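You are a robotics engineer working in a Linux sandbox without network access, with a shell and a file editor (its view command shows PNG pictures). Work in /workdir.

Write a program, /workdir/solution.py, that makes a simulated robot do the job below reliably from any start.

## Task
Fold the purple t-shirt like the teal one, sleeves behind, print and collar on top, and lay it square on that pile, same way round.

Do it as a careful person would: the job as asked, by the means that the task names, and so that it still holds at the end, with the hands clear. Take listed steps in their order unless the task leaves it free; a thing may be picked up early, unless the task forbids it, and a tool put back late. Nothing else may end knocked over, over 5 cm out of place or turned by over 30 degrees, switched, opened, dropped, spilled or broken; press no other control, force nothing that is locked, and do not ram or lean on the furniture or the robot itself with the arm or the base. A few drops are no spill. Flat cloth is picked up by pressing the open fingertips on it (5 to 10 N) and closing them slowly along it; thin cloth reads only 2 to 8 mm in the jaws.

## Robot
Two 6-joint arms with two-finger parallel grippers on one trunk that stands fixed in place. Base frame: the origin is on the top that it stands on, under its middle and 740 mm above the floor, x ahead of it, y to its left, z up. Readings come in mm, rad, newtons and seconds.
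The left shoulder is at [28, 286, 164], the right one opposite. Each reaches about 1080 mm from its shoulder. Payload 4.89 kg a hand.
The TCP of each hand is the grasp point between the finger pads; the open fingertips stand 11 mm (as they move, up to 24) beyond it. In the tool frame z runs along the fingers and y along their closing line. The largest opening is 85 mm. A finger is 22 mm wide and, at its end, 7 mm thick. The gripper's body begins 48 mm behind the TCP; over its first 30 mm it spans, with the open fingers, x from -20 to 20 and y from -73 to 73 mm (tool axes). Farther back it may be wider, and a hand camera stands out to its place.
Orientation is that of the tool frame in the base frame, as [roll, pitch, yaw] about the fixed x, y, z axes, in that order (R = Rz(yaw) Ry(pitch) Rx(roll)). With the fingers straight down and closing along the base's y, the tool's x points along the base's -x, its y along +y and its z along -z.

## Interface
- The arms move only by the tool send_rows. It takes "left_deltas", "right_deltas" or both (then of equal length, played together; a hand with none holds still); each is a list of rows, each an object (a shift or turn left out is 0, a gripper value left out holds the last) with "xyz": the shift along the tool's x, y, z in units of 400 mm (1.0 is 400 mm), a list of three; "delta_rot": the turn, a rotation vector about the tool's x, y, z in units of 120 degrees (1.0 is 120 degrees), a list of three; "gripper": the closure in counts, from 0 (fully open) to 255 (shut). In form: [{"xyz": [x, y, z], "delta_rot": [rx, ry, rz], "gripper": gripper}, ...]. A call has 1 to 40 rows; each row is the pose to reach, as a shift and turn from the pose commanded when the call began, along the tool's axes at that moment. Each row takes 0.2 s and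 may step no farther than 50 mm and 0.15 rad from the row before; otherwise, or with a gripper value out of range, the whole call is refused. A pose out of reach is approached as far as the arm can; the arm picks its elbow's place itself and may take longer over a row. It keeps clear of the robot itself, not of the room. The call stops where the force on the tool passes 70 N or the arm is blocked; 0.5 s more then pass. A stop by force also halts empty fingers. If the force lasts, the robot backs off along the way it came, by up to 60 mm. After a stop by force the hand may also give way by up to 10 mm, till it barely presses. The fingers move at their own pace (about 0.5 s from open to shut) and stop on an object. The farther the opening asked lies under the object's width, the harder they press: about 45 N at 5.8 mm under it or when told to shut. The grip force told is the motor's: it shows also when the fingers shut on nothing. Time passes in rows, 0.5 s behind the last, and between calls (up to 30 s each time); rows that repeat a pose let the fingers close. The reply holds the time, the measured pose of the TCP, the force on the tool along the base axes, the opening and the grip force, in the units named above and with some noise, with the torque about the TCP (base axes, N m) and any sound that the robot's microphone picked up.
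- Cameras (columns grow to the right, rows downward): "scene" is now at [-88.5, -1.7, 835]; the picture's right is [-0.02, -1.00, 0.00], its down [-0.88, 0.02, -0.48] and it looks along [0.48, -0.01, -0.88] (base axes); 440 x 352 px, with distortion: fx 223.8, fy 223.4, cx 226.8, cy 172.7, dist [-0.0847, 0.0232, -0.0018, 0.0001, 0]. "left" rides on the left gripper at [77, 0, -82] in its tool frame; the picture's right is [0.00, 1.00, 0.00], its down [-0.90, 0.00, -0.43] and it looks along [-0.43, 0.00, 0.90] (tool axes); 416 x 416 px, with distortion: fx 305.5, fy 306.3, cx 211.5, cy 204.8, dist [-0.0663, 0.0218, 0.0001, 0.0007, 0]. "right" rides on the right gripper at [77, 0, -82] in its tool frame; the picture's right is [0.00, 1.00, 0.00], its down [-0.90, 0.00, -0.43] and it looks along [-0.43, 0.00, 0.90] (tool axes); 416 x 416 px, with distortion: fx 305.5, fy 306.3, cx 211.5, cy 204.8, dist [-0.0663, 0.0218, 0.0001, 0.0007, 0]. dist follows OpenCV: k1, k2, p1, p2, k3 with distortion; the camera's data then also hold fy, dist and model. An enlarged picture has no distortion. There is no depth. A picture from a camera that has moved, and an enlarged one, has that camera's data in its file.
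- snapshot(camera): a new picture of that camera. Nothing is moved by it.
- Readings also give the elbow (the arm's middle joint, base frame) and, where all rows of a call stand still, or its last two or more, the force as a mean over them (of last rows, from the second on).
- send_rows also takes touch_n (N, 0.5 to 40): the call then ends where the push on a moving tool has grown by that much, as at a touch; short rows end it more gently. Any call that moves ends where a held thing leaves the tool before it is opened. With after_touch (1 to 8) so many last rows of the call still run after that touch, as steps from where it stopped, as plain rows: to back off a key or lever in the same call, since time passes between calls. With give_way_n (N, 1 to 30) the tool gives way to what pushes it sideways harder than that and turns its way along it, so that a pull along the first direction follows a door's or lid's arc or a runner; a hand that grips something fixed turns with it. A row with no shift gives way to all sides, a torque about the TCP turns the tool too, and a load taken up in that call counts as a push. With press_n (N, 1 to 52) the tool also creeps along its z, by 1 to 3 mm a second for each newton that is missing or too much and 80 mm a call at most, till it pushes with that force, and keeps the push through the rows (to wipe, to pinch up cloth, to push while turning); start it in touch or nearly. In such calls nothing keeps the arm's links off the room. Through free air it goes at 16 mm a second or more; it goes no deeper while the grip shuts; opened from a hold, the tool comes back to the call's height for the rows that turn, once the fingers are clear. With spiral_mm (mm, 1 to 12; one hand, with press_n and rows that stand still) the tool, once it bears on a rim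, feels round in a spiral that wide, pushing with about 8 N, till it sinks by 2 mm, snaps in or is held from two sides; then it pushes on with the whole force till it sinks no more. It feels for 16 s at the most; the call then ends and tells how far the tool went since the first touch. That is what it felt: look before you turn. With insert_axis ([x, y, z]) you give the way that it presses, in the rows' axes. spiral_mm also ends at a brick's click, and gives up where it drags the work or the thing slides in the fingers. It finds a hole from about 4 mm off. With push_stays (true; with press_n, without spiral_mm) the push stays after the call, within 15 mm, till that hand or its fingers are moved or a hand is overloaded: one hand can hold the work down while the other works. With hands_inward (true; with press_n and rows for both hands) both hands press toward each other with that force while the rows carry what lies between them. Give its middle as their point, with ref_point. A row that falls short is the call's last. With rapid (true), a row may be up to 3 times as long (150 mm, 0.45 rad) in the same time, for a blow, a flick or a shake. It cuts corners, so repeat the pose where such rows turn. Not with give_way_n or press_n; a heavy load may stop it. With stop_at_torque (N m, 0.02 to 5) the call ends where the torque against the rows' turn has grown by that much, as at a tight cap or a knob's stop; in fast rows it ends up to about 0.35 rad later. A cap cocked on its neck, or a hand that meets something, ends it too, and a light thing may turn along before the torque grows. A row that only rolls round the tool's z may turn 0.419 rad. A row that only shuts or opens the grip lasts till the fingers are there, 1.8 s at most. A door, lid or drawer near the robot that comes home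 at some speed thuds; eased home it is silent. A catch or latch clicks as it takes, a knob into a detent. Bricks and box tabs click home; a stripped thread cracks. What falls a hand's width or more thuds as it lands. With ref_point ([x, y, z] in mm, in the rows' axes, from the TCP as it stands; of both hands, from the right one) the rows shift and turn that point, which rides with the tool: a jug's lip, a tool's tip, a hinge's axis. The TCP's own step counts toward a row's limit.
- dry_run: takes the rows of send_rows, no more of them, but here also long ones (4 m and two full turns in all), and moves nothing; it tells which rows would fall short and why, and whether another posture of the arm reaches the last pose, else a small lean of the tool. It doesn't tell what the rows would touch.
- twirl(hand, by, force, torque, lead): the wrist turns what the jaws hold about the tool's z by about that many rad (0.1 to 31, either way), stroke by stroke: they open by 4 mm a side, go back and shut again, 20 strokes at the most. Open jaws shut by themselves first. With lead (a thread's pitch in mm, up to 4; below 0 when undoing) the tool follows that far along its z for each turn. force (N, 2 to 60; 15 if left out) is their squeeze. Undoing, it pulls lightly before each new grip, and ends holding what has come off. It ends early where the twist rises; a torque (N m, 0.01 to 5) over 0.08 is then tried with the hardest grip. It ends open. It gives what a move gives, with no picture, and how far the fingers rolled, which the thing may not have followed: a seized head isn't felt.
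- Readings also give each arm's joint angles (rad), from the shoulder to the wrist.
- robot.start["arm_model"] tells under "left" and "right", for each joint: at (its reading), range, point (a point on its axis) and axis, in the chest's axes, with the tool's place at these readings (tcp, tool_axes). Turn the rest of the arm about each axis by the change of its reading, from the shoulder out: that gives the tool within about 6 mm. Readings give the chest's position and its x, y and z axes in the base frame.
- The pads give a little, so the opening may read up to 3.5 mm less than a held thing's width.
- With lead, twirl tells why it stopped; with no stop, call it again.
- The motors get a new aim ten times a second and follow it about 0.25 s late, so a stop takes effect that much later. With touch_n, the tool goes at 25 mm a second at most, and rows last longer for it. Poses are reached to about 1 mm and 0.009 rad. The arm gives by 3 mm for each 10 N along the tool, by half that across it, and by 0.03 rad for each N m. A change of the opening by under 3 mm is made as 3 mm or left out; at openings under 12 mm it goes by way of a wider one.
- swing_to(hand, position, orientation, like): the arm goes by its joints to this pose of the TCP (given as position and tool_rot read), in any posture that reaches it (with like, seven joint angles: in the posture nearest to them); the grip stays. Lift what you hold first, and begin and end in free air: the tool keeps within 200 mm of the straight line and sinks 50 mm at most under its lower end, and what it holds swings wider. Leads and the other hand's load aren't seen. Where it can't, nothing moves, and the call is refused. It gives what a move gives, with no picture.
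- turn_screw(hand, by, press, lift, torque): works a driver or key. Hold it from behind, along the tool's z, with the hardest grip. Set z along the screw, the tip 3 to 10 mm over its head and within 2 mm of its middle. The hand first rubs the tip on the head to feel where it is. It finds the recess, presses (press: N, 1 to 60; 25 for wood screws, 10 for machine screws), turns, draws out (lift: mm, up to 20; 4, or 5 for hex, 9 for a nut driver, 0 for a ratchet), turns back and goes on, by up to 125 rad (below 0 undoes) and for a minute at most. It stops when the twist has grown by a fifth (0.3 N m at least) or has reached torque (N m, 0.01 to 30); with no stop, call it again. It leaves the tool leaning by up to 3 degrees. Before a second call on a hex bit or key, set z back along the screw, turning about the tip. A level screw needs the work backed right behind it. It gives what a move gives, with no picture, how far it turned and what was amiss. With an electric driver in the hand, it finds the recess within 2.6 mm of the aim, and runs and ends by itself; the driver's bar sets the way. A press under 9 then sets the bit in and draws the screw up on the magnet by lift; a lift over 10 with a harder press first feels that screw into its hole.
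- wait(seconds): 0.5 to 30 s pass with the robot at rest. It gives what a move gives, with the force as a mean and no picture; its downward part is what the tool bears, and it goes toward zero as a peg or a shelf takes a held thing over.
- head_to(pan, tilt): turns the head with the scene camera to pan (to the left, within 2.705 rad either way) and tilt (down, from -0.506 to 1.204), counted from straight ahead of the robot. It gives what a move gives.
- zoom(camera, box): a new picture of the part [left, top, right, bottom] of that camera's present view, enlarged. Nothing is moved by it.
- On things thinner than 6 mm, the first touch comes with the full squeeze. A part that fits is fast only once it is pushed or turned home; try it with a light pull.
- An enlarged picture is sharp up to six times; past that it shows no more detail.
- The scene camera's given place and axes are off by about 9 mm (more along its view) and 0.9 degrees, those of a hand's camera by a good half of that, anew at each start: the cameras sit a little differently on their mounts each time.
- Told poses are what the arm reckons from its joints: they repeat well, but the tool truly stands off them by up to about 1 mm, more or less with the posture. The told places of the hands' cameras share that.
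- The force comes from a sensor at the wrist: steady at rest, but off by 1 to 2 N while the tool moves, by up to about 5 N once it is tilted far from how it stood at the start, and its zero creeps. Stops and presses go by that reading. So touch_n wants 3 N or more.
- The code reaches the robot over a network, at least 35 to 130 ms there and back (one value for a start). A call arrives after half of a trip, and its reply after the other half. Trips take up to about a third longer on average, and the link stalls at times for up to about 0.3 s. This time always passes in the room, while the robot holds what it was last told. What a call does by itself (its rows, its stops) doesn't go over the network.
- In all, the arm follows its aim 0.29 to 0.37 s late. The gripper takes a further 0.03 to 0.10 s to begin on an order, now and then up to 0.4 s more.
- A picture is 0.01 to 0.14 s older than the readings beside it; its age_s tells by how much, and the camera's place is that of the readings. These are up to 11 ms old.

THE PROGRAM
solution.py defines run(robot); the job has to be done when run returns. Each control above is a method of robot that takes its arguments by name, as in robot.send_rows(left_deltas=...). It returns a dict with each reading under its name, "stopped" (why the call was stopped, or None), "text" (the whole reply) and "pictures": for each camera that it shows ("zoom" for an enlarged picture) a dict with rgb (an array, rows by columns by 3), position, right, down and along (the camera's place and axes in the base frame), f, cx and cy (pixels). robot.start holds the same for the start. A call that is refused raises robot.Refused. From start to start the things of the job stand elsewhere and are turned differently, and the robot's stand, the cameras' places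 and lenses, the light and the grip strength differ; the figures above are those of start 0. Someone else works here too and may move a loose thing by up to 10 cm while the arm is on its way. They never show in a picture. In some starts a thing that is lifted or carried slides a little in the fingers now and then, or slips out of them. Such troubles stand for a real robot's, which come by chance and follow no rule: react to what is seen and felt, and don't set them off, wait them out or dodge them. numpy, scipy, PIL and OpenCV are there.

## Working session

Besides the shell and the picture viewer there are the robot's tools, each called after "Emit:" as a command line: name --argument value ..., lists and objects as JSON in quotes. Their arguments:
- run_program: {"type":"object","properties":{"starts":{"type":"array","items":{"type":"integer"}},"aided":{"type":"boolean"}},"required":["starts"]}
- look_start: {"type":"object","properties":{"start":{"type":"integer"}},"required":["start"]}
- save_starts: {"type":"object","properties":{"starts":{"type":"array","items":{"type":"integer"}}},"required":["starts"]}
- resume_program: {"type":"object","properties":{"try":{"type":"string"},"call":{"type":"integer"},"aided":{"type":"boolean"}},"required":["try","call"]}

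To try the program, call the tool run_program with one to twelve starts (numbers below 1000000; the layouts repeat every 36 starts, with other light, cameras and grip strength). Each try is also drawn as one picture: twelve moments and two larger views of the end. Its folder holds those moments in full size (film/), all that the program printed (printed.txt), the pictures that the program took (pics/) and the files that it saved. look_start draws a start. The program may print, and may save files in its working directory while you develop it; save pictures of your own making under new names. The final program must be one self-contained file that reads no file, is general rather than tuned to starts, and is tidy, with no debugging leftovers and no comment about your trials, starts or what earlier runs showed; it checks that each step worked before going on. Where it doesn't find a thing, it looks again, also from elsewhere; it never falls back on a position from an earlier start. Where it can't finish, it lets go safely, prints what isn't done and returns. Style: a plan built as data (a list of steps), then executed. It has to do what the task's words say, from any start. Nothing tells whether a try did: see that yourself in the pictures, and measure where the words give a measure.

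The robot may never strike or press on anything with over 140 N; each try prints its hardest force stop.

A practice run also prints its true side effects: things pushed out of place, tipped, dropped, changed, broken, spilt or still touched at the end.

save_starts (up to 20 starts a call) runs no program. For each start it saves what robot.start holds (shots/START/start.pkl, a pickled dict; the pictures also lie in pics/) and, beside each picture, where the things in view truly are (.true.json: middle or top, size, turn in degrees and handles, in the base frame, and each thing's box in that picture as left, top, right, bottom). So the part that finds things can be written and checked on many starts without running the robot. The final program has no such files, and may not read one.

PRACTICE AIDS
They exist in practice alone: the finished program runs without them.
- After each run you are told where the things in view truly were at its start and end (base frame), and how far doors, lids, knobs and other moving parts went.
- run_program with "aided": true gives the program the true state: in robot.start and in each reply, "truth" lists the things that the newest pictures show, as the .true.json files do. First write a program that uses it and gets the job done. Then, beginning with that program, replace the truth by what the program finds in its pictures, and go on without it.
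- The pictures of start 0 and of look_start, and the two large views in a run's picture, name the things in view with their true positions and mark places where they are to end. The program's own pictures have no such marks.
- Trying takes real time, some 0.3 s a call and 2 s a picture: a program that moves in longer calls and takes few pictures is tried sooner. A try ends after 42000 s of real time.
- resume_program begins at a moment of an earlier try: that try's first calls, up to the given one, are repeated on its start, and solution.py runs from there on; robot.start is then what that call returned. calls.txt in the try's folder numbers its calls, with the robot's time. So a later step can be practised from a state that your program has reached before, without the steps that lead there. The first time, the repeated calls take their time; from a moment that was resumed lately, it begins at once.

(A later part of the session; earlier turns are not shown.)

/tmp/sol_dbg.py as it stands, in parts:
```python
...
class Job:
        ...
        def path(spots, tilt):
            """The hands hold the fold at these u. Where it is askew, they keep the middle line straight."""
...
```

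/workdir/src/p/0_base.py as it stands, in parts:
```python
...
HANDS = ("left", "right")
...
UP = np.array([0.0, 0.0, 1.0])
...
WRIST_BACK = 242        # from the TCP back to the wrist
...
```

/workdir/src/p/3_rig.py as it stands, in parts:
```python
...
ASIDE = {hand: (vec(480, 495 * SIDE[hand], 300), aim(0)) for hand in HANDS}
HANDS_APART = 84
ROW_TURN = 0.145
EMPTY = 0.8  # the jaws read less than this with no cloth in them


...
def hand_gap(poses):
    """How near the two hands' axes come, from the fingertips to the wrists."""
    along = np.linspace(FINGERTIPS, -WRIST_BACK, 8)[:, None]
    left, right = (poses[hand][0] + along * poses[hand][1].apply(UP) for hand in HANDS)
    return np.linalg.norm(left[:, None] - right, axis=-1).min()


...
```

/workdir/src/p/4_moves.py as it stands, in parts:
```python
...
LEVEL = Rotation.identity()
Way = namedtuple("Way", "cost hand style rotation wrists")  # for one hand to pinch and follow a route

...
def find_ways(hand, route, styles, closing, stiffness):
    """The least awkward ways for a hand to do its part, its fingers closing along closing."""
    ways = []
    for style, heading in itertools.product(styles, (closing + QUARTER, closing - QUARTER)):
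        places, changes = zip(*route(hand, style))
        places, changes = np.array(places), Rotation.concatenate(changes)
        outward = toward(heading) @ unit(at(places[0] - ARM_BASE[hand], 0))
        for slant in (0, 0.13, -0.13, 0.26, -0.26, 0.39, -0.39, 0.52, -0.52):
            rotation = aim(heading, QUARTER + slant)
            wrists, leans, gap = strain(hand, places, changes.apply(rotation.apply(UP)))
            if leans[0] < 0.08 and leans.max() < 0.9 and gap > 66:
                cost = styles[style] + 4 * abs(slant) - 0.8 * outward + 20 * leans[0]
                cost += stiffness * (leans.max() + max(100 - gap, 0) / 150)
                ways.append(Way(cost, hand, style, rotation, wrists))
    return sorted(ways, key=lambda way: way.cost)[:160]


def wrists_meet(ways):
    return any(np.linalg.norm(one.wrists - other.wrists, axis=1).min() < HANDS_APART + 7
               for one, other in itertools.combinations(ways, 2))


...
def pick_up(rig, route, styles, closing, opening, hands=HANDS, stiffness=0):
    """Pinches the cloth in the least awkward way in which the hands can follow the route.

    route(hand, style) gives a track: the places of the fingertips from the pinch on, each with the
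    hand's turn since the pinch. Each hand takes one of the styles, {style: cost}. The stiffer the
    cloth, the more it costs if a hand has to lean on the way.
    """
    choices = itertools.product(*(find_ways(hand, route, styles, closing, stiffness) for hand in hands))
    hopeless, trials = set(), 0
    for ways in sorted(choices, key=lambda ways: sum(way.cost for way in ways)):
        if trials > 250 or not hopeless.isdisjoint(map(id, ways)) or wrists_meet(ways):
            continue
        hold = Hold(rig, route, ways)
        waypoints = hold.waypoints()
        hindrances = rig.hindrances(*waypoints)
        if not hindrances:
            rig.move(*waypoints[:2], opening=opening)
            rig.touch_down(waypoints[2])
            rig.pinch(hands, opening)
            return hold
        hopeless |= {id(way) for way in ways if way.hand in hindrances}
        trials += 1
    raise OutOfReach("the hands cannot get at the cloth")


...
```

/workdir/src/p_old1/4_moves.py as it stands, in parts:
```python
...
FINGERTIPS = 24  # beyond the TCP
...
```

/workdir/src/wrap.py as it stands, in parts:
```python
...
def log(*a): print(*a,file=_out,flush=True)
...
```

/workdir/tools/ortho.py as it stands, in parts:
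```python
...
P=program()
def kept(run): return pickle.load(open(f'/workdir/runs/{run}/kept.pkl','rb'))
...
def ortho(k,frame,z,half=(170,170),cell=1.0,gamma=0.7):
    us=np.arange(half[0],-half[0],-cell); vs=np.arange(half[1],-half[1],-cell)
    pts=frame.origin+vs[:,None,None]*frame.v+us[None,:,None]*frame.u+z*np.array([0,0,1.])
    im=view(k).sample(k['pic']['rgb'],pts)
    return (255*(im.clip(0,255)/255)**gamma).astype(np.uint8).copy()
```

```bash
cd /workdir; for s in 32 65 38; do echo == $s; grep -v "dry:" runs/035_start$s/log.txt | grep -n -A14 "HALF" | cut -c1-260; done; grep "dry:" runs/035_start15/log.txt | sort | uniq -c | sort -rn | head -5; grep site runs/035_start15/log.txt
```

```text
== 32
43:HALF [ 99. -54.   0.] -0.01 width 312 length 217 u -212 187
44-short_left send_rows 13  t 119.7 real 1809 stopped in row 13 (left hand): the force on the tool passed its limit at 90 N (the readings are from after the stop) (hand on the other arm); the commanded pose is now the measured one l[124, 116, 116] w36.4 r[230,
45-   MISS [('left', [116.0, 92.0, 72.0]), ('right', [225.0, 116.0, 72.0])] clock: 119.7 | left_position: [124.1, 116.4, 115.9] | left_tool_rot: [-3.019, -0.015, -3.133] | left_contact_force: [-0.3, 0.5, 0.6] | left_torque: [-0.03, -0.01, 0.0] | left_width: 36
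46-!! short_left Trouble('a move fell short (stopped in row 13 (left hand): the force on the tool passed its limit at 90 N (the readings are from after the stop) (hand on the other arm); the commanded pose is now the measured one)')
47-short_left send_rows 4  t 120.8 real 1810  l[124, 117, 130] w40.4 r[232, 95, 146] w40.4
48-   MISS [('left', [124.0, 116.0, 206.0]), ('right', [230.0, 97.0, 218.0])] clock: 120.8 | left_position: [123.8, 116.8, 129.9] | left_tool_rot: [-3.1, -0.105, -3.138] | left_contact_force: [-8.2, 10.0, 6.5] | left_torque: [-1.27, -0.99, -0.07] | left_width:
49-short_left send_rows 3  t 124.8 real 1827 stopped in row 3 (right hand): the force on the tool passed its limit at 86 N (the readings are from after the stop); the commanded pose is now the measured one l[120, 110, 117] w36.4 r[226, 99, 130] w36.4
50-   MISS [('left', [116.0, 92.0, 72.0]), ('right', [228.0, 116.0, 73.0])] clock: 124.8 | left_position: [120.3, 109.8, 117.1] | left_tool_rot: [-3.013, -0.07, -3.121] | left_contact_force: [0.8, 0.4, 0.5] | left_torque: [-0.04, 0.12, 0.02] | left_width: 36.4
51-!! short_left Trouble('a move fell short (stopped in row 3 (right hand): the force on the tool passed its limit at 86 N (the readings are from after the stop); the commanded pose is now the measured one)')
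52-short_left send_rows 4  t 126.0 real 1828 stopped in row 4 (left hand): the arm was blocked (hand on the other arm); the commanded pose is now the measured one l[118, 111, 129] w40.4 r[227, 98, 140] w40.4
53-   MISS [('left', [120.0, 110.0, 207.0]), ('right', [226.0, 99.0, 220.0])] clock: 126.0 | left_position: [118.0, 110.6, 128.6] | left_tool_rot: [-3.07, -0.12, -3.124] | left_contact_force: [-0.5, 0.9, 0.1] | left_torque: [-0.12, -0.05, 0.05] | left_width: 4
54-short_left send_rows 3  t 128.3 real 1834 stopped in row 3 (left hand): the force on the tool passed its limit at 87 N (the readings are from after the stop) (hand on the other arm); the commanded pose is now the measured one l[115, 107, 106] w36.4 r[223, 9
55-   MISS [('left', [116.0, 92.0, 72.0]), ('right', [225.0, 116.0, 72.0])] clock: 128.3 | left_position: [115.4, 107.0, 105.9] | left_tool_rot: [-2.958, -0.04, -3.1] | left_contact_force: [0.5, 0.7, 0.0] | left_torque: [-0.08, 0.07, 0.01] | left_width: 36.4 |
56-!! short_left Trouble('a move fell short (stopped in row 3 (left hand): the force on the tool passed its limit at 87 N (the readings are from after the stop) (hand on the other arm); the commanded pose is now the measured one)')
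57-short_left send_rows 4  t 129.7 real 1835  l[111, 107, 138] w40.4 r[225, 99, 155] w40.4
== 65
42:HALF [196. -78.   0.] -0.1 width 303 length 206 u -191 190
43-short_left send_rows 11  t 122.3 real 1818 stopped in row 11 (left hand): the force on the tool passed its limit at 87 N (the readings are from after the stop) (hand on the other arm); the commanded pose is now the measured one l[243, 78, 128] w36.4 r[345, 
44-   MISS [('left', [226.0, 61.0, 72.0]), ('right', [341.0, 85.0, 73.0])] clock: 122.3 | left_position: [242.9, 78.5, 127.8] | left_tool_rot: [-2.976, -0.007, 3.04] | left_contact_force: [-0.5, 0.9, 0.5] | left_torque: [-0.08, -0.1, 0.01] | left_width: 36.4 |
45-!! short_left Trouble('a move fell short (stopped in row 11 (left hand): the force on the tool passed its limit at 87 N (the readings are from after the stop) (hand on the other arm); the commanded pose is now the measured one)')
46-short_left send_rows 4  t 124.1 real 1820  l[243, 75, 218] w40.3 r[346, 65, 220] w39.5
47-short_left send_rows 4  t 127.6 real 1828  l[224, 75, 72] w36.4 r[334, 68, 72] w35.6
48-   MISS [('left', [226.0, 61.0, 72.0]), ('right', [341.0, 85.0, 73.0])] clock: 127.6 | left_position: [224.2, 74.6, 71.5] | left_tool_rot: [-3.004, 0.009, 3.086] | left_contact_force: [4.0, 56.8, -0.5] | left_torque: [-6.09, 0.31, 1.82] | left_width: 36.4 |
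49-!! short_left Trouble('a move fell short (out of reach)')
50-short_left send_rows 4  t 129.2 real 1829 stopped in row 4 (left hand): the force on the tool passed its limit at 77 N (the readings are from after the stop) (hand on the other arm); the commanded pose is now the measured one l[226, 72, 97] w40.3 r[332, 65,
51-   MISS [('left', [224.0, 75.0, 162.0]), ('right', [334.0, 68.0, 162.0])] clock: 129.2 | left_position: [225.7, 71.9, 96.9] | left_tool_rot: [-2.943, 0.043, 3.115] | left_contact_force: [0.0, 1.5, -0.4] | left_torque: [-0.2, 0.01, -0.01] | left_width: 40.3 
52-short_left send_rows 3  t 131.7 real 1835 stopped in row 3 (left hand): the arm was blocked (hand on the other arm); the commanded pose is now the measured one l[225, 73, 101] w36.4 r[337, 63, 104] w35.6
53-   MISS [('left', [226.0, 61.0, 72.0]), ('right', [352.0, 76.0, 72.0])] clock: 131.7 | left_position: [225.3, 73.4, 101.2] | left_tool_rot: [-2.995, 0.023, 3.094] | left_contact_force: [0.2, -0.1, -0.3] | left_torque: [0.02, 0.04, 0.0] | left_width: 36.4 | 
54-!! short_left Trouble('a move fell short (stopped in row 3 (left hand): the arm was blocked (hand on the other arm); the commanded pose is now the measured one)')
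55-short_left send_rows 4  t 133.4 real 1837  l[225, 73, 191] w40.3 r[337, 63, 195] w39.5
== 38
42:HALF [224. -81.   0.] 0.0 width 310 length 212 u -242 235
43-short_left send_rows 10  t 112.9 real 1854  l[239, 79, 71] w36.3 r[356, 88, 72] w36.3
44-   MISS [('left', [240.0, 68.0, 72.0]), ('right', [366.0, 102.0, 73.0])] clock: 112.9 | left_position: [239.1, 78.6, 70.6] | left_tool_rot: [-2.999, -0.024, -3.068] | left_contact_force: [11.1, 55.6, -3.6] | left_torque: [-5.26, 1.2, 2.3] | left_width: 36.3
45-!! short_left Trouble('a move fell short (out of reach)')
46-short_left send_rows 4  t 114.3 real 1855 stopped in row 4 (right hand): the force on the tool passed its limit at 81 N (the readings are from after the stop) (hand on the other arm); the commanded pose is now the measured one l[240, 75, 103] w40.5 r[354, 8
47-   MISS [('left', [239.0, 79.0, 161.0]), ('right', [356.0, 88.0, 162.0])] clock: 114.3 | left_position: [239.8, 75.4, 102.6] | left_tool_rot: [-2.945, -0.032, -3.042] | left_contact_force: [-0.1, 0.5, -0.5] | left_torque: [-0.05, -0.01, 0.01] | left_width: 
48-short_left send_rows 3  t 119.3 real 1874 stopped in row 3 (left hand): the force on the tool passed its limit at 125 N (the readings are from after the stop) (hand on the other arm); the commanded pose is now the measured one l[243, 84, 111] w36.3 r[354, 9
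49-   MISS [('left', [240.0, 68.0, 72.0]), ('right', [354.0, 134.0, 74.0])] clock: 119.3 | left_position: [242.7, 83.6, 111.0] | left_tool_rot: [-2.931, -0.03, -3.035] | left_contact_force: [-0.8, 0.5, -1.2] | left_torque: [-0.01, -0.08, 0.01] | left_width: 36
50-!! short_left Trouble('a move fell short (stopped in row 3 (left hand): the force on the tool passed its limit at 125 N (the readings are from after the stop) (hand on the other arm); the commanded pose is now the measured one)')
51-short_left send_rows 4  t 120.8 real 1875  l[242, 80, 201] w40.7 r[354, 98, 199] w40.5
52-short_left send_rows 3  t 125.8 real 1896 stopped in row 3 (left hand): the force on the tool passed its limit at 90 N (the readings are from after the stop) (hand on the other arm); the commanded pose is now the measured one l[242, 86, 160] w36.8 r[352, 10
53-   MISS [('left', [240.0, 68.0, 72.0]), ('right', [354.0, 134.0, 74.0])] clock: 125.8 | left_position: [242.1, 86.5, 160.4] | left_tool_rot: [-2.906, -0.059, -3.025] | left_contact_force: [-0.2, -0.2, -0.8] | left_torque: [0.07, -0.05, 0.03] | left_width: 3
54-!! short_left Trouble('a move fell short (stopped in row 3 (left hand): the force on the tool passed its limit at 90 N (the readings are from after the stop) (hand on the other arm); the commanded pose is now the measured one)')
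55-short_left send_rows 4  t 127.3 real 1897  r[352, 111, 245] w40.7
     11    dry: left hand would fall short: row 24, 25 (row 24: the arm would meet the robot's body; short by 4.0 mm and 0.0 rad; another posture of the arm reaches the last pose)
      9    dry: left hand would fall short: row 30 (row 30: the arm would meet the robot's body; short by 17.0 mm and 0.0 rad; another posture of the arm reaches the last pose)
      9    dry: left hand would fall short: row 30 (row 30: the arm would meet the robot's body; short by 11.0 mm and 0.0 rad; another posture of the arm reaches the last pose)
      9    dry: left hand would fall short: row 25 (row 25: the arm would meet the robot's body; short by 6.0 mm and 0.0 rad; another posture of the arm reaches the last pose)
      6    dry: left hand would fall short: row 30 (row 30: the arm would meet the robot's body; short by 8.0 mm and 0.0 rad; another posture of the arm reaches the last pose)
site 400.0 [211. 232.   0.] 3.11 [  64. -108.    0.] 0.0
```

View /workdir/runs/035_start38/film.png

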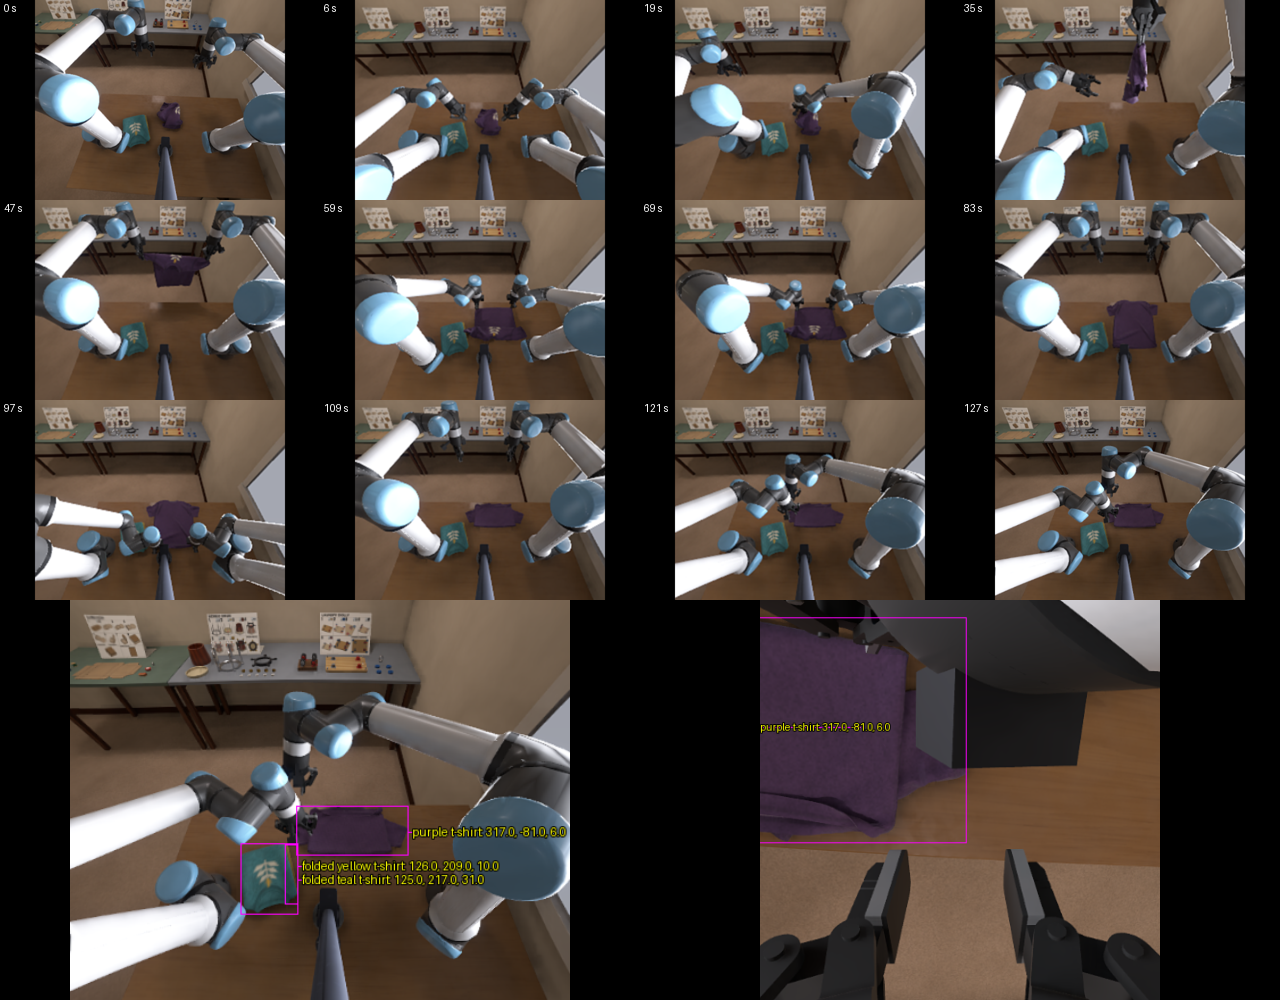

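```bash
cd /workdir && for s in 29 2; do echo == $s; grep -v "dry:" runs/035_start$s/log.txt | grep -A24 "HALF" | cut -c1-220; done; echo; grep -h WAYS runs/02[6-9]_*/log.txt runs/03*/log.txt | wc -l; head -30 runs/033_start168/calls.txt; cat tools/lies.py; cat tools/ortho.py
```

```text
== 29
HALF [199. -76.   0.] -0.09 width 303 length 208 u -187 238
short_left send_rows 10  t 112.1 real 1839  l[287, 118, 72] w36.4 r[383, 52, 73] w36.0
short_left send_rows 3  t 114.5 real 1853  l[287, 117, 30] w36.4 r[383, 52, 31] w36.0
short_left send_rows 6 P t 118.2 real 1921  l[288, 117, 26] w2.2 r[384, 51, 27] w2.5
WAYS [('l', (0.0, 0), [-1.0, 0.1], [0.0, 0.0], np.float64(0.5)), ('r', (0.5, 0), [-1.0, 0.1], [0.0, 0.0], np.float64(-0.4))]
short_left send_rows 8  t 120.9 real 1958  l[263, -92, 43] w2.2 r[373, -73, 38] w2.5
short_left send_rows 4  t 123.0 real 1982  l[265, -96, 123] w24.1 r[369, -94, 124] w23.8
see_left send_rows 11  t 125.9 real 1985  l[565, 170, 376] w24.1 r[557, -168, 382] w23.8
short_right send_rows 12  t 129.8 real 1991  l[358, -226, 72] w36.0 r[252, -242, 69] w36.4
short_right send_rows 3  t 131.2 real 1996 stopped in row 2 (left hand): the force on the tool changed by as much as was asked (hand on the other arm); the commanded pose now lies on the row's line, as far along as the t
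!! short_right Trouble("something is in the fingers' way")
short_right send_rows 4  t 133.0 real 1997  l[358, -226, 152] w40.0 r[251, -242, 150] w40.3
short_right send_rows 2  t 134.6 real 2000  l[359, -225, 73] w36.0 r[253, -243, 71] w36.4
short_right send_rows 3  t 136.2 real 2007 stopped in row 3 (left hand): the force on the tool changed by as much as was asked (hand on the other arm); the commanded pose now lies on the row's line, as far along as the t
!! short_right Trouble("something is in the fingers' way")
short_right send_rows 4  t 137.7 real 2014  l[359, -224, 150] w40.0 r[252, -243, 148] w40.3
short_right send_rows 2  t 139.3 real 2017  l[359, -225, 73] w36.0 r[252, -242, 72] w36.4
short_right send_rows 3  t 140.6 real 2020  l[360, -224, 60] w36.0 r[252, -243, 58] w36.4
!! short_right Trouble("something is in the fingers' way")
short_right send_rows 4  t 141.7 real 2023  l[361, -225, 75] w40.0 r[254, -241, 62] w40.3
   MISS [('left', [360.0, -224.0, 150.0]), ('right', [252.0, -243.0, 148.0])] clock: 141.7 | left_position: [360.7, -224.9, 74.8] | left_tool_rot: [-3.087, 0.022, 2.981] | left_contact_force: [13.1, 28.4, -15.8] | left_t
== 2
HALF [214. -68.   0.] -0.03 width 309 length 210 u -182 227
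short_left send_rows 10  t 107.1 real 1770  l[289, 134, 72] w36.5 r[390, 68, 71] w36.0
short_left send_rows 3  t 109.5 real 1790  l[289, 134, 30] w36.5 r[390, 68, 30] w36.0
short_left send_rows 6 P t 112.5 real 1850  l[290, 132, 27] w3.1 r[391, 68, 27] w3.1
WAYS [('l', (0.0, 0), [-1.0, 0.0], [0.0, 0.0], np.float64(0.5)), ('r', (0.5, 0), [-1.0, 0.0], [0.0, 0.0], np.float64(-0.4))]
short_left send_rows 8  t 114.8 real 1886  l[280, -81, 43] w3.1 r[388, -53, 38] w3.1
short_left send_rows 4  t 116.5 real 1915  l[283, -86, 124] w24.0 r[386, -72, 124] w24.0
see_left send_rows 11  t 119.4 real 1921  l[571, 168, 371] w24.0 r[552, -168, 386] w24.0
   MISS [('left', [560.0, 170.0, 380.0]), ('right', [560.0, -170.0, 380.0])] clock: 119.4 | left_position: [571.3, 167.9, 371.1] | left_tool_rot: [-3.115, -0.03, 2.147] | left_contact_force: [0.3, 0.0, -0.2] | left_torqu
see_left send_rows 2  t 120.5 real 1922  l[560, 170, 380] w24.0
see_left send_rows 2  t 121.6 real 1923  r[560, -170, 380] w24.0
short_right send_rows 12  t 125.4 real 1929  l[380, -203, 71] w36.0 r[276, -229, 70] w36.0
short_right send_rows 3  t 126.8 real 1931 stopped in row 2 (left hand): the force on the tool changed by as much as was asked (hand on the other arm); the commanded pose now lies on the row's line, as far along as the t
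!! short_right Trouble("something is in the fingers' way")
short_right send_rows 4  t 128.5 real 1932  l[380, -203, 150] w40.1 r[276, -229, 149] w40.1
short_right send_rows 2  t 130.1 real 1935  l[382, -202, 73] w36.0 r[278, -228, 72] w36.0
short_right send_rows 3  t 131.5 real 1936 stopped in row 2 (right hand): the force on the tool changed by as much as was asked (hand on the other arm); the commanded pose now lies on the row's line, as far along as the 
!! short_right Trouble("something is in the fingers' way")
short_right send_rows 4  t 133.0 real 1938  l[382, -202, 153] w40.1 r[277, -228, 151] w40.1
short_right send_rows 2  t 134.5 real 1940  l[383, -202, 72] w36.0 r[278, -228, 71] w36.0
short_right send_rows 3  t 136.0 real 1946 stopped in row 3 (right hand): the force on the tool changed by as much as was asked (hand on the other arm); the commanded pose now lies on the row's line, as far along as the 
!! short_right Trouble("something is in the fingers' way")
short_right send_rows 4  t 137.5 real 1948  l[382, -203, 149] w40.1 r[277, -227, 148] w40.3

510
1 1.1 s head_to
2 1.1 s snapshot
3 4.3 s send_rows
4 4.4 s zoom
5 4.4 s zoom
6 6.3 s send_rows
7 6.3 s zoom
8 6.4 s zoom
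9 9.2 s send_rows
10 9.3 s zoom
11 9.3 s zoom
12 9.4 s zoom
13 9.8 s zoom
14 9.9 s zoom
15 12.4 s send_rows
16 12.5 s snapshot
17 14.0 s send_rows
18 14.0 s snapshot
19 14.2 s dry_run
20 16.2 s send_rows
21 18.6 s send_rows
22 26.0 s send_rows
23 30.2 s send_rows
24 36.1 s send_rows
25 36.1 s snapshot
26 37.8 s send_rows
27 37.9 s snapshot
28 39.5 s send_rows
29 39.6 s snapshot
30 41.2 s send_rows
import sys; sys.path.insert(0,'/workdir/tools')
from end import *
# lies.py RUN start cols: every close look at the lying shirt, from above
d=f'/workdir/runs/{sys.argv[1]}_start{sys.argv[2]}'; m=int(sys.argv[3]) if len(sys.argv)>3 else 5
lo,hi=(int(a) for a in sys.argv[4].split(':')) if len(sys.argv)>4 else (0,10**6)
L=pics(d); err=error(L); A=[]; F=P['Frame'](P['vec'](230,-20),0.0)
for a,b in zip(L,L[1:]):
    if 'zoom' in a['name'] and 'zoom' in b['name'] and int(a['name'].split('_')[0])+1==int(b['name'].split('_')[0]) and a['f']<470 and lo<=int(a['name'].split('_')[0])<=hi:
        v=P['View'](b,err)
        if v.colour('purple').mean()<0.08: continue
        im=orth(a,err,F,5,(380,230),2.4); im2=orth(b,err,F,5,(380,230),2.4); k=im2.sum(-1)>0; k=cv2.erode(k.astype(np.uint8),np.ones((3,3)))>0; im[k]=im2[k]
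        cv2.putText(im,b['name'],(3,14),0,0.45,(255,255,0),1); A.append(im)
A+=[A[0]*0]*(-len(A)%m)
cv2.imwrite('/workdir/view/b.png',np.vstack([np.hstack(A[i:i+m]) for i in range(0,len(A),m)])[...,::-1])
import pickle,sys,numpy as np,cv2,glob,importlib.util
def program():
    ns={}
    exec(''.join(open(f).read() for f in sorted(glob.glob('/workdir/src/p/*.py'))),ns); return ns
P=program()
def kept(run): return pickle.load(open(f'/workdir/runs/{run}/kept.pkl','rb'))
def view(k): return P['View'](k['pic'],k['err'] if k['cam'] in('zscene','scene') and k['err'] is not None else np.zeros(6))
def ortho(k,frame,z,half=(170,170),cell=1.0,gamma=0.7):
    us=np.arange(half[0],-half[0],-cell); vs=np.arange(half[1],-half[1],-cell)
    pts=frame.origin+vs[:,None,None]*frame.v+us[None,:,None]*frame.u+z*np.array([0,0,1.])
    im=view(k).sample(k['pic']['rgb'],pts)
    return (255*(im.clip(0,255)/255)**gamma).astype(np.uint8).copy()
```

```bash
cd /workdir && python3 - <<'E'
import glob,re,numpy as np
n=0;bad=[]
for f in sorted(glob.glob('runs/0[12][0-9]_*/log.txt')+glob.glob('runs/03[0-4]_*/log.txt')):
    L=open(f).read().split('\n')
    for i,l in enumerate(L):
        if l.startswith('WAYS'):
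            try: W=eval(l[5:].replace('np.float64',''))
            except Exception: continue
            if len(W)<2: continue
            prev=[p for p in L[max(i-3,0):i] if ' P t ' in p]
            if not prev: continue
            pos=[np.array(eval(x)) for x in re.findall(r'[lr](\[-?\d+, -?\d+, -?\d+\])',prev[-1])]
            if len(pos)<2: continue
            try: cams=[p[:2]+77*np.array(w[2]) for p,w in zip(pos,W)]
            except Exception: continue
            d=min(np.linalg.norm(cams[0]-pos[1][:2]),np.linalg.norm(cams[1]-pos[0][:2]))
            n+=1
            if d<100: bad.append((round(d),f,prev[-1].split()[0],round(np.linalg.norm(pos[0]-pos[1])),W))
print(n,len(bad))
for b in sorted(bad,key=lambda b:b[0])[:30]: print(b)
E
grep -l "other arm" runs/0[0-3][0-9]_*/log.txt | head -50 | tr '\n' ' '; grep -h "hand on the other" runs/0[12]*/log.txt runs/03[0-4]*/log.txt runs/03[0-4]*/printed.txt | cut -c1-250 | head
```

```text
408 0
runs/012_start10/log.txt runs/012_start14/log.txt runs/012_start22/log.txt runs/012_start4/log.txt runs/012_start8/log.txt runs/014_start11/log.txt runs/014_start15/log.txt runs/014_start22/log.txt runs/015_start26/log.txt runs/015_start3/log.txt runs/015_start6/log.txt runs/016_start12/log.txt runs/016_start15/log.txt runs/016_start18/log.txt runs/016_start26/log.txt runs/016_start29/log.txt runs/018_start38/log.txt runs/018_start49/log.txt runs/018_start54/log.txt runs/019_start0/log.txt runs/020_start0/log.txt runs/022_start0/log.txt runs/023_start0/log.txt runs/024_start0/log.txt runs/025_start12/log.txt runs/025_start16/log.txt runs/025_start21/log.txt runs/025_start33/log.txt runs/025_start35/log.txt runs/025_start6/log.txt runs/025_start7/log.txt runs/026_start10/log.txt runs/026_start11/log.txt runs/026_start17/log.txt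 runs/026_start18/log.txt runs/026_start21/log.txt runs/026_start28/log.txt runs/026_start4/log.txt runs/027_start19/log.txt runs/027_start39/log.txt runs/027_start41/log.txt runs/027_start45/log.txt runs/027_start60/log.txt runs/027_start63/log.txt runs/027_start67/log.txt runs/028_start62/log.txt runs/028_start66/log.txt runs/028_start79/log.txt runs/028_start84/log.txt runs/028_start93/log.txt hang_up send_rows 27  t 146.4 real 2032 stopped in row 9 (left hand): the force on the tool passed its limit at 108 N (the readings are from after the stop) (hand on the other arm); the commanded pose is now the measured one l[515, -71, 276] w3.5 r[4
!! hang_up Trouble('a move fell short (stopped in row 9 (left hand): the force on the tool passed its limit at 108 N (the readings are from after the stop) (hand on the other arm); the commanded pose is now the measured one)')
```

```bash
cd /workdir && cat tools/mockall.sh; ls tools; sed -n 1,200p tools/mock.py
```

```text
#!/bin/bash
cd /workdir
one(){ n=$1; mkdir -p /tmp/mk$n; sed "s#/tmp/mk#/tmp/mk$n#g" tools/mock.py > /tmp/mk$n/mock.py; (python3 /tmp/mk$n/mock.py $n 2>&1 | cut -c1-200 | tr '\n' ' '; echo "dry $(grep -c dry /tmp/mk$n/log.txt)") > /tmp/mock_$n.txt; }
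export -f one
echo "$@" | tr ' ' '\n' | xargs -P 2 -I{} bash -c 'one {}'
for n in "$@"; do cat /tmp/mock_$n.txt; done
all.py
arm.py
bias.py
chk.py
crease.py
cuff.py
cuff2.py
cuffs.py
cyc.py
ed.py
end.py
ends.py
fin.py
flat.py
geo.py
grade.py
hands.py
hang.py
hang2.py
hang3.py
hang4.py
hang5.py
kept.py
lay.py
lays.py
lies.py
mk.sh
mock.py
mockall.sh
neck.py
ortho.py
packs.py
pics.py
pk.py
prn.py
seq.py
sheet.py
sites.py
spread.py
st.py
stages.py
stk.py
stk2.py
strip.py
tops.py
tuck.py
"""Kinematics-only stand-in for the robot with drawn pictures: flags rows that break limits."""
import sys,pickle,json,copy,os,numpy as np,cv2
from scipy.spatial.transform import Rotation as Rot
sys.path.insert(0,'/workdir/tools')
D={}; src=open('/workdir/src/dev.py').read(); os.makedirs('/tmp/mk',exist_ok=True); os.chdir('/tmp/mk'); exec(src,D)
Chain,V,HANDS=D['Chain'],D['V'],D['HANDS']
PILES={0:(256,260,77),1:(305,244,109),2:(125,217,106),3:(292,219,121),4:(259,283,76),5:(287,246,102),6:(216,180,69),7:(222,130,80),8:(283,285,70),9:(240,256,79),10:(286,277,112),11:(265,300,70),12:(207,218,71),13:(205,220,93),14:(314,315,70),15:(200,218,85),16:(303,352,116),17:(319,313,105),18:(269,-278,-121),19:(294,344,73),20:(421,305,89),21:(250,-232,-107),22:(285,262,77),23:(273,276,104),24:(307,328,100),25:(299,276,82),26:(297,379,60),27:(326,311,113),28:(250,330,70),29:(241,245,91),30:(208,208,61),31:(302,304,106),32:(40,216,93),33:(324,418,88),34:(318,381,82),35:(230,201,74)}
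EDGE=[550,562,448,486,634,546,484,460,630,564,610,570,444,462,620,390,508,512,648,504,600,646,605,586,546,600,494,564,484,405,505,540,350,490,564,510]
HALF=[(156,0),(156,240),(183,235),(230,302),(132,395),(52,430)]
class Mock:
    class Refused(Exception): pass
    def __init__(s,n,g):
        s.n=n; s.g=g
        s.start=pickle.load(open(f'/workdir/shots/{n}/start.pkl','rb'))
        s.start['truth']=json.load(open(f'/workdir/shots/{n}/pics/000_scene.true.json'))
        s.C={h:Chain(s.start['arm_model'][h],V(0,0,164)) for h in HANDS}
        s.q={h:s.C[h].at.copy() for h in HANDS}; s.st=copy.deepcopy(s.start); s.t=0; s.w={h:85 for h in HANDS}
        s.pose={h:(np.array(s.st[h+'_position']),Rot.from_euler('xyz',s.st[h+'_tool_rot'])) for h in HANDS}
        t=0.97; s.head=dict(position=V(-90,0,835),right=V(0,-1,0),down=V(-np.sin(t),0,-np.cos(t)),along=V(np.cos(t),0,-np.sin(t)),f=224,cx=220,cy=176,rgb=np.zeros((352,440,3),np.uint8))
    def rep(s,**k):
        for h in HANDS:
            s.st[h+'_position']=list(s.pose[h][0].round(1)); s.st[h+'_tool_rot']=list(s.pose[h][1].as_euler('xyz')); s.st[h+'_width']=max(4.0,s.w[h])
        s.st['clock']=round(s.t,1); s.st['text']=''; s.st['stopped']=None
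        return {**s.st,**k}
    def play(s,k,dry):
        bad=[]; n=0
        for h in HANDS:
            L=k.get(h+'_deltas')
            if not L: continue
            p0,r0=s.pose[h]; pp,rp=p0,r0; n=len(L); assert n<=40; q0=s.q[h]
            for i,row in enumerate(L):
                p=p0+r0.apply(np.array(row['xyz'])*400); r=r0*Rot.from_rotvec(np.array(row['delta_rot'])*np.radians(120))
                if not dry and (np.linalg.norm(p-pp)>50.01 or (rp.inv()*r).magnitude()>0.1501): bad.append(('STEP',h,i))
                q=s.C[h].ik(p,r,q0)
                if q is None: bad.append(('IK',h,i,p.round())); break
                if ((q<s.C[h].lim[:,0]+.02)|(q>s.C[h].lim[:,1]-.02)).any(): bad.append(('LIM',h,i,p.round(),q.round(2)))
                if not dry and np.abs(q-q0).max()>0.6: bad.append(('FAST',h,i,p.round(),(q-q0).round(2)))
                if not dry and 'gripper' in row: assert 0<=row['gripper']<=255; s.w[h]=85*(1-row['gripper']/255)
                q0=q; pp,rp=p,r
            if not dry: s.pose[h]=(p,r); s.q[h]=q0
        return bad,n
    def send_rows(s,**k):
        bad,n=s.play(k,False)
        if bad: print('!!',s.n,s.spy().tag,bad[:2])
        s.t+=0.2*n+0.65
        return s.rep()
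    def dry_run(s,**k):
        bad,_=s.play(k,True); return dict(text='\n'.join(h+' hand would fall short '+str([b for b in bad if b[1]==h][0]) for h in HANDS if any(b[1]==h for b in bad)) if bad else 'every row is in reach',stopped=None)
    def spy(s): return s.g['SPY'][0]
    def draw(s,p):
        g=s.g; v=g['View'](p); im=np.zeros((352,440,3),np.uint8); im[:]=(150,125,105); F=g['Frame']
        def poly(P,c): cv2.fillPoly(im,[(v.pixel(np.array(P))*16).clip(-1e5,1e5).astype(np.int32)],c,cv2.LINE_AA,4)
        def rect(f,u0,u1,v0,v1,z,c): poly([f.point(u0,v0,z),f.point(u1,v0,z),f.point(u1,v1,z),f.point(u0,v1,z)],c)
        rect(F(V(0,0,0),0),-650,650,-150,EDGE[s.n],0,(135,92,60))
        x,y,a=PILES[s.n]; P=F(V(x,y,0),np.radians(a+90)); rect(P,-88,88,-109,109,34,(60,110,110)); rect(P,-30,30,-60,20,42,(190,185,170)); rect(P,-7,7,20,45,42,(180,140,50))
        tag=s.spy().tag; job=s.spy().job; pu=(85,58,100); S=job.site
        lo=0; dr=max(S.point(0,436)[0]-job.edge+20,0) if S else 0
        def shape(c0,c1,lo):
            poly([S.point(np.clip(u,c0,c1),max(w,lo),5) for u,w in HALF+[(-u,w) for u,w in HALF[::-1]]],pu)
        def hull(P,c): cv2.fillConvexPoly(im,cv2.convexHull(v.pixel(np.array(P)).clip(-1e4,1e4).round().astype(np.int32)),c)
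        if tag=='check_hem': h=min(job.edge-42,470); y=np.clip(S.point(0,200)[1],-70,70); rect(F(V(0,y,0),0),-152,152,*((150,h) if S.v[0]>0 else (330,610)),5,pu)
        elif tag=='fold_hem': rect(S,-92,92,200-dr,436-dr,5,pu)
        elif tag in('check_face','check_spread','fold_left'): shape(-300,300,lo)
        elif tag in('check_left','fold_right'): shape(*((-300,92) if job.side['left']>0 else (-92,300)),lo)
        elif tag in('fold_wide','check_half','short_left','see_left','short_right'):
            d=max(S.point(0,436)[0]-job.edge+5,10); lim=[-300,300]
            if tag in('see_left','short_right'): lim=[-300,92]
            poly([S.point(np.clip(u,*lim),max(w,206)-d,5) for u,w in HALF+[(-u,w) for u,w in HALF[::-1]]],pu); rect(S,max(lim[0],-156),min(lim[1],156),206-d,410-d,5,pu)
        elif tag=='check_strip': shape(-92,92,lo)
        elif tag=='check_packet': rect(S,-92,92,205-dr,430-dr,12,pu)
        elif tag in('check_pile','stack') and (tag=='check_pile' or job.rig.position('left')[2]<120): rect(P,-92,92,-112,112,52,pu); rect(P,-12,12,-60,20,62,(190,185,170))
        elif tag=='take_sleeves':
            H=job.rig.position(job.holder); k=g['SIDE'][job.holder]
            hull([H+V(a,b,c) for a in(-45,45) for b in(-45,45) for c in(-100,-380)]+[H+V(20,-55*k,-465)],pu); hull([H+V(a,b-k*10,c) for a in(-10,10) for b in(-10,10) for c in(-180,-230)],(190,185,170))
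        elif tag=='lift_shirt' and job.lie is not None: shape(-300,300,lo)
        elif tag in('survey','lift_shirt'):
            t=[t for t in (s.start['truth']['things'] if isinstance(s.start['truth'],dict) else s.start['truth']) if 'purple' in t['name']][0]
            c=np.array(t['centre']); n=np.array(t['neck'])-c; f=F(c,np.arctan2(n[1],n[0])-np.arctan2(-55,25))
            poly([f.point(u,w,3) for u,w in((122,57),(98,-10),(100,-50),(60,-90),(-20,-100),(-80,-70),(-110,-25),(-90,50),(0,110),(50,110),(80,73))],pu)
        for h in HANDS:
            if tag=='calibrate':
                for lo,hi in (((-11,-7,-14),(11,7,24)),((-11,-13,-30),(11,13,6)),((-20,-50,-110),(20,50,-30))):
                    cv2.fillConvexPoly(im,cv2.convexHull(v.pixel(s.pose[h][0]+s.pose[h][1].apply(g['box_corners'](lo,hi))).round().astype(np.int32)),(50,50,50))
        return {**p,'rgb':im}
    def snapshot(s,camera):
        c=s.head
        if camera!='scene':
            p,r=s.pose[camera]; c=dict(position=p+r.apply([77,0,-82]),right=r.apply([0,1,0]),down=r.apply([-.9,0,-.43]),along=r.apply([-.43,0,.9]),f=260,cx=220,cy=176)
        return s.rep(pictures={camera:s.draw(c)})
    def zoom(s,camera,box):
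        assert box[2]>box[0] and box[3]>box[1]
        k=min(440/(box[2]-box[0]),352/(box[3]-box[1])); p=dict(s.head)
        p['f']=224*k; p['cx']=220+(220-(box[0]+box[2])/2)*k; p['cy']=176+(176-(box[1]+box[3])/2)*k
        return s.rep(pictures={'zoom':s.draw(p)})
    def __getattr__(s,a): return lambda **k: s.rep()
if __name__=='__main__':
    for n in sys.argv[1:]:
        g={'__name__':'sol'}; exec(open('/workdir/solution.py').read(),g); g['MOCK']=True; g['MOCK_START']=int(n); m=Mock(int(n),g); g['run'](m); print(n,'t',round(m.t))
```

```bash
cd /workdir && cat > tools/hf.py <<'E'
import sys; sys.path.insert(0,'/workdir/tools')
from ortho import *
A=[]
for name in sys.argv[1:]:
    K=kept(name)
    for tag in ('check_spread','check_half','see_left','check_packet'):
        T=[k for k in K if k['tag']==tag and k['cam']=='zscene']
        if not T: continue
        k=T[-1]; c=np.array(k['truth']['centre']) if k['truth'] else np.array([280,-80,0.])
        F=P['Frame'](P['vec'](c[0],c[1]),0.0)
        im=ortho(k,F,8,half=(260,200),cell=1.6,gamma=0.55)
        cv2.putText(im,name[4:]+' '+tag,(2,12),0,0.45,(255,255,0),1); A.append(im)
m=4; A+=[A[0]*0]*(-len(A)%m)
cv2.imwrite('/workdir/view/b.png',np.vstack([np.hstack(A[i:i+m]) for i in range(0,len(A),m)])[...,::-1])
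E
python3 tools/hf.py 035_start29 035_start2 035_start32 035_start65 035_start38
```

```text
(no output)
```

View /workdir/view/b.png

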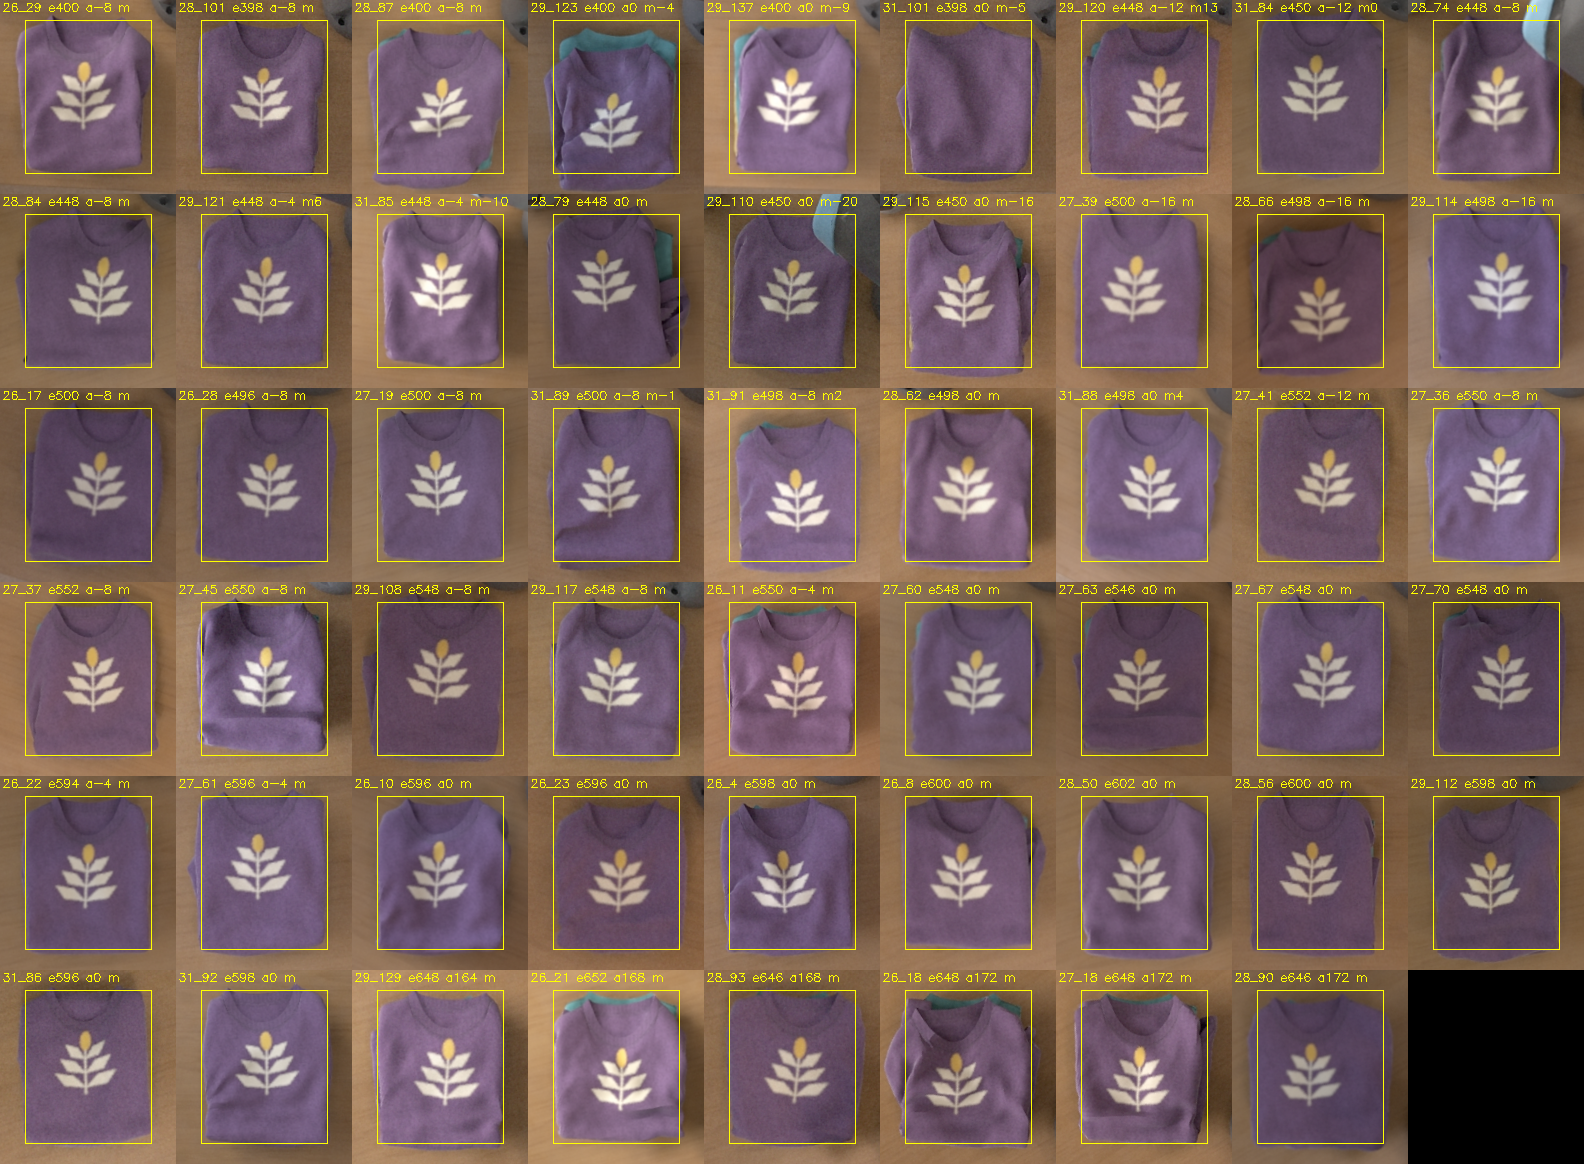

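```bash
cd /workdir && cat tools/ed.py; cat exp/hf_core.py | wc -l; diff <(head -n $(wc -l < exp/hf_core.py) exp/hf.py) exp/hf_core.py && echo same
python3 - <<'E'
import re
def sub(f,a,b):
    s=open(f).read(); assert s.count(a)==1,(f,a,s.count(a)); open(f,'w').write(s.replace(a,b))
sub('src/p/3_rig.py','''HANDS_APART = 84
''','''HANDS_APART = 84
# Balls of that size at these places in the tool frame cover a hand's camera and its body beside that.
CAMERA_BALLS = np.array([(57.0, 0.0, -82.0), (0.0, 0.0, -82.0)])
''')
sub('src/p/3_rig.py','''    """How near the two hands' axes come, from the fingertips to the wrists."""
    along = np.linspace(FINGERTIPS, -WRIST_BACK, 8)[:, None]
    left, right = (poses[hand][0] + along * poses[hand][1].apply(UP) for hand in HANDS)
''','''    """How near the two hands come, from the fingertips to the wrists, with their cameras."""
    balls = np.vstack([np.linspace(FINGERTIPS * UP, -WRIST_BACK * UP, 8), CAMERA_BALLS])
    left, right = (poses[hand][0] + poses[hand][1].apply(balls) for hand in HANDS)
''')
sub('src/p/4_moves.py','"cost hand style rotation wrists")  # for one hand','"cost hand style rotation balls")  # for one hand')
sub('src/p/4_moves.py','''                ways.append(Way(cost, hand, style, rotation, wrists))
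''','''                balls = [places + changes.apply(ball) for ball in rotation.apply(CAMERA_BALLS - FINGERTIPS * UP)]
                ways.append(Way(cost, hand, style, rotation, np.array([wrists, *balls])))
''')
sub('src/p/4_moves.py','''def wrists_meet(ways):
    return any(np.linalg.norm(one.wrists - other.wrists, axis=1).min() < HANDS_APART + 7
''','''def hands_meet(ways):
    return any(np.linalg.norm(one.balls[:, None] - other.balls, axis=-1).min() < HANDS_APART + 7
''')
sub('src/p/4_moves.py','or wrists_meet(ways)','or hands_meet(ways)')
E
grep -n "balls" src/p/*.py | cut -c1-160; ls shots | wc -l; ls shots | sort -n | tr '\n' ' '
```

```text
def sub(f,a,b,n=1):
    p='/workdir/src/p/'+f; s=open(p).read(); assert s.count(a)>=1,(f,a[:60]); open(p,'w').write(s.replace(a,b) if n==0 else s.replace(a,b,n))
def cut(f,a,b,new):
    p='/workdir/src/p/'+f; s=open(p).read(); i=s.index(a); j=s.index(b,i) if b else len(s); open(p,'w').write(s[:i]+new+s[j:])
75
same
src/p/3_rig.py:179:    balls = np.vstack([np.linspace(FINGERTIPS * UP, -WRIST_BACK * UP, 8), CAMERA_BALLS])
src/p/3_rig.py:180:    left, right = (poses[hand][0] + poses[hand][1].apply(balls) for hand in HANDS)
src/p/4_moves.py:5:Way = namedtuple("Way", "cost hand style rotation balls")  # for one hand to pinch and follow a route
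src/p/4_moves.py:53:                balls = [places + changes.apply(ball) for ball in rotation.apply(CAMERA_BALLS - FINGERTIPS * UP)]
src/p/4_moves.py:54:                ways.append(Way(cost, hand, style, rotation, np.array([wrists, *balls])))
src/p/4_moves.py:59:    return any(np.linalg.norm(one.balls[:, None] - other.balls, axis=-1).min() < HANDS_APART + 7
54
0 1 2 3 4 5 6 7 8 9 10 11 12 13 14 15 16 17 18 19 20 21 22 23 24 25 26 27 28 29 30 31 32 33 34 35 38 48 49 51 65 68 74 84 85 87 101 104 110 120 121 123 137 140 
```

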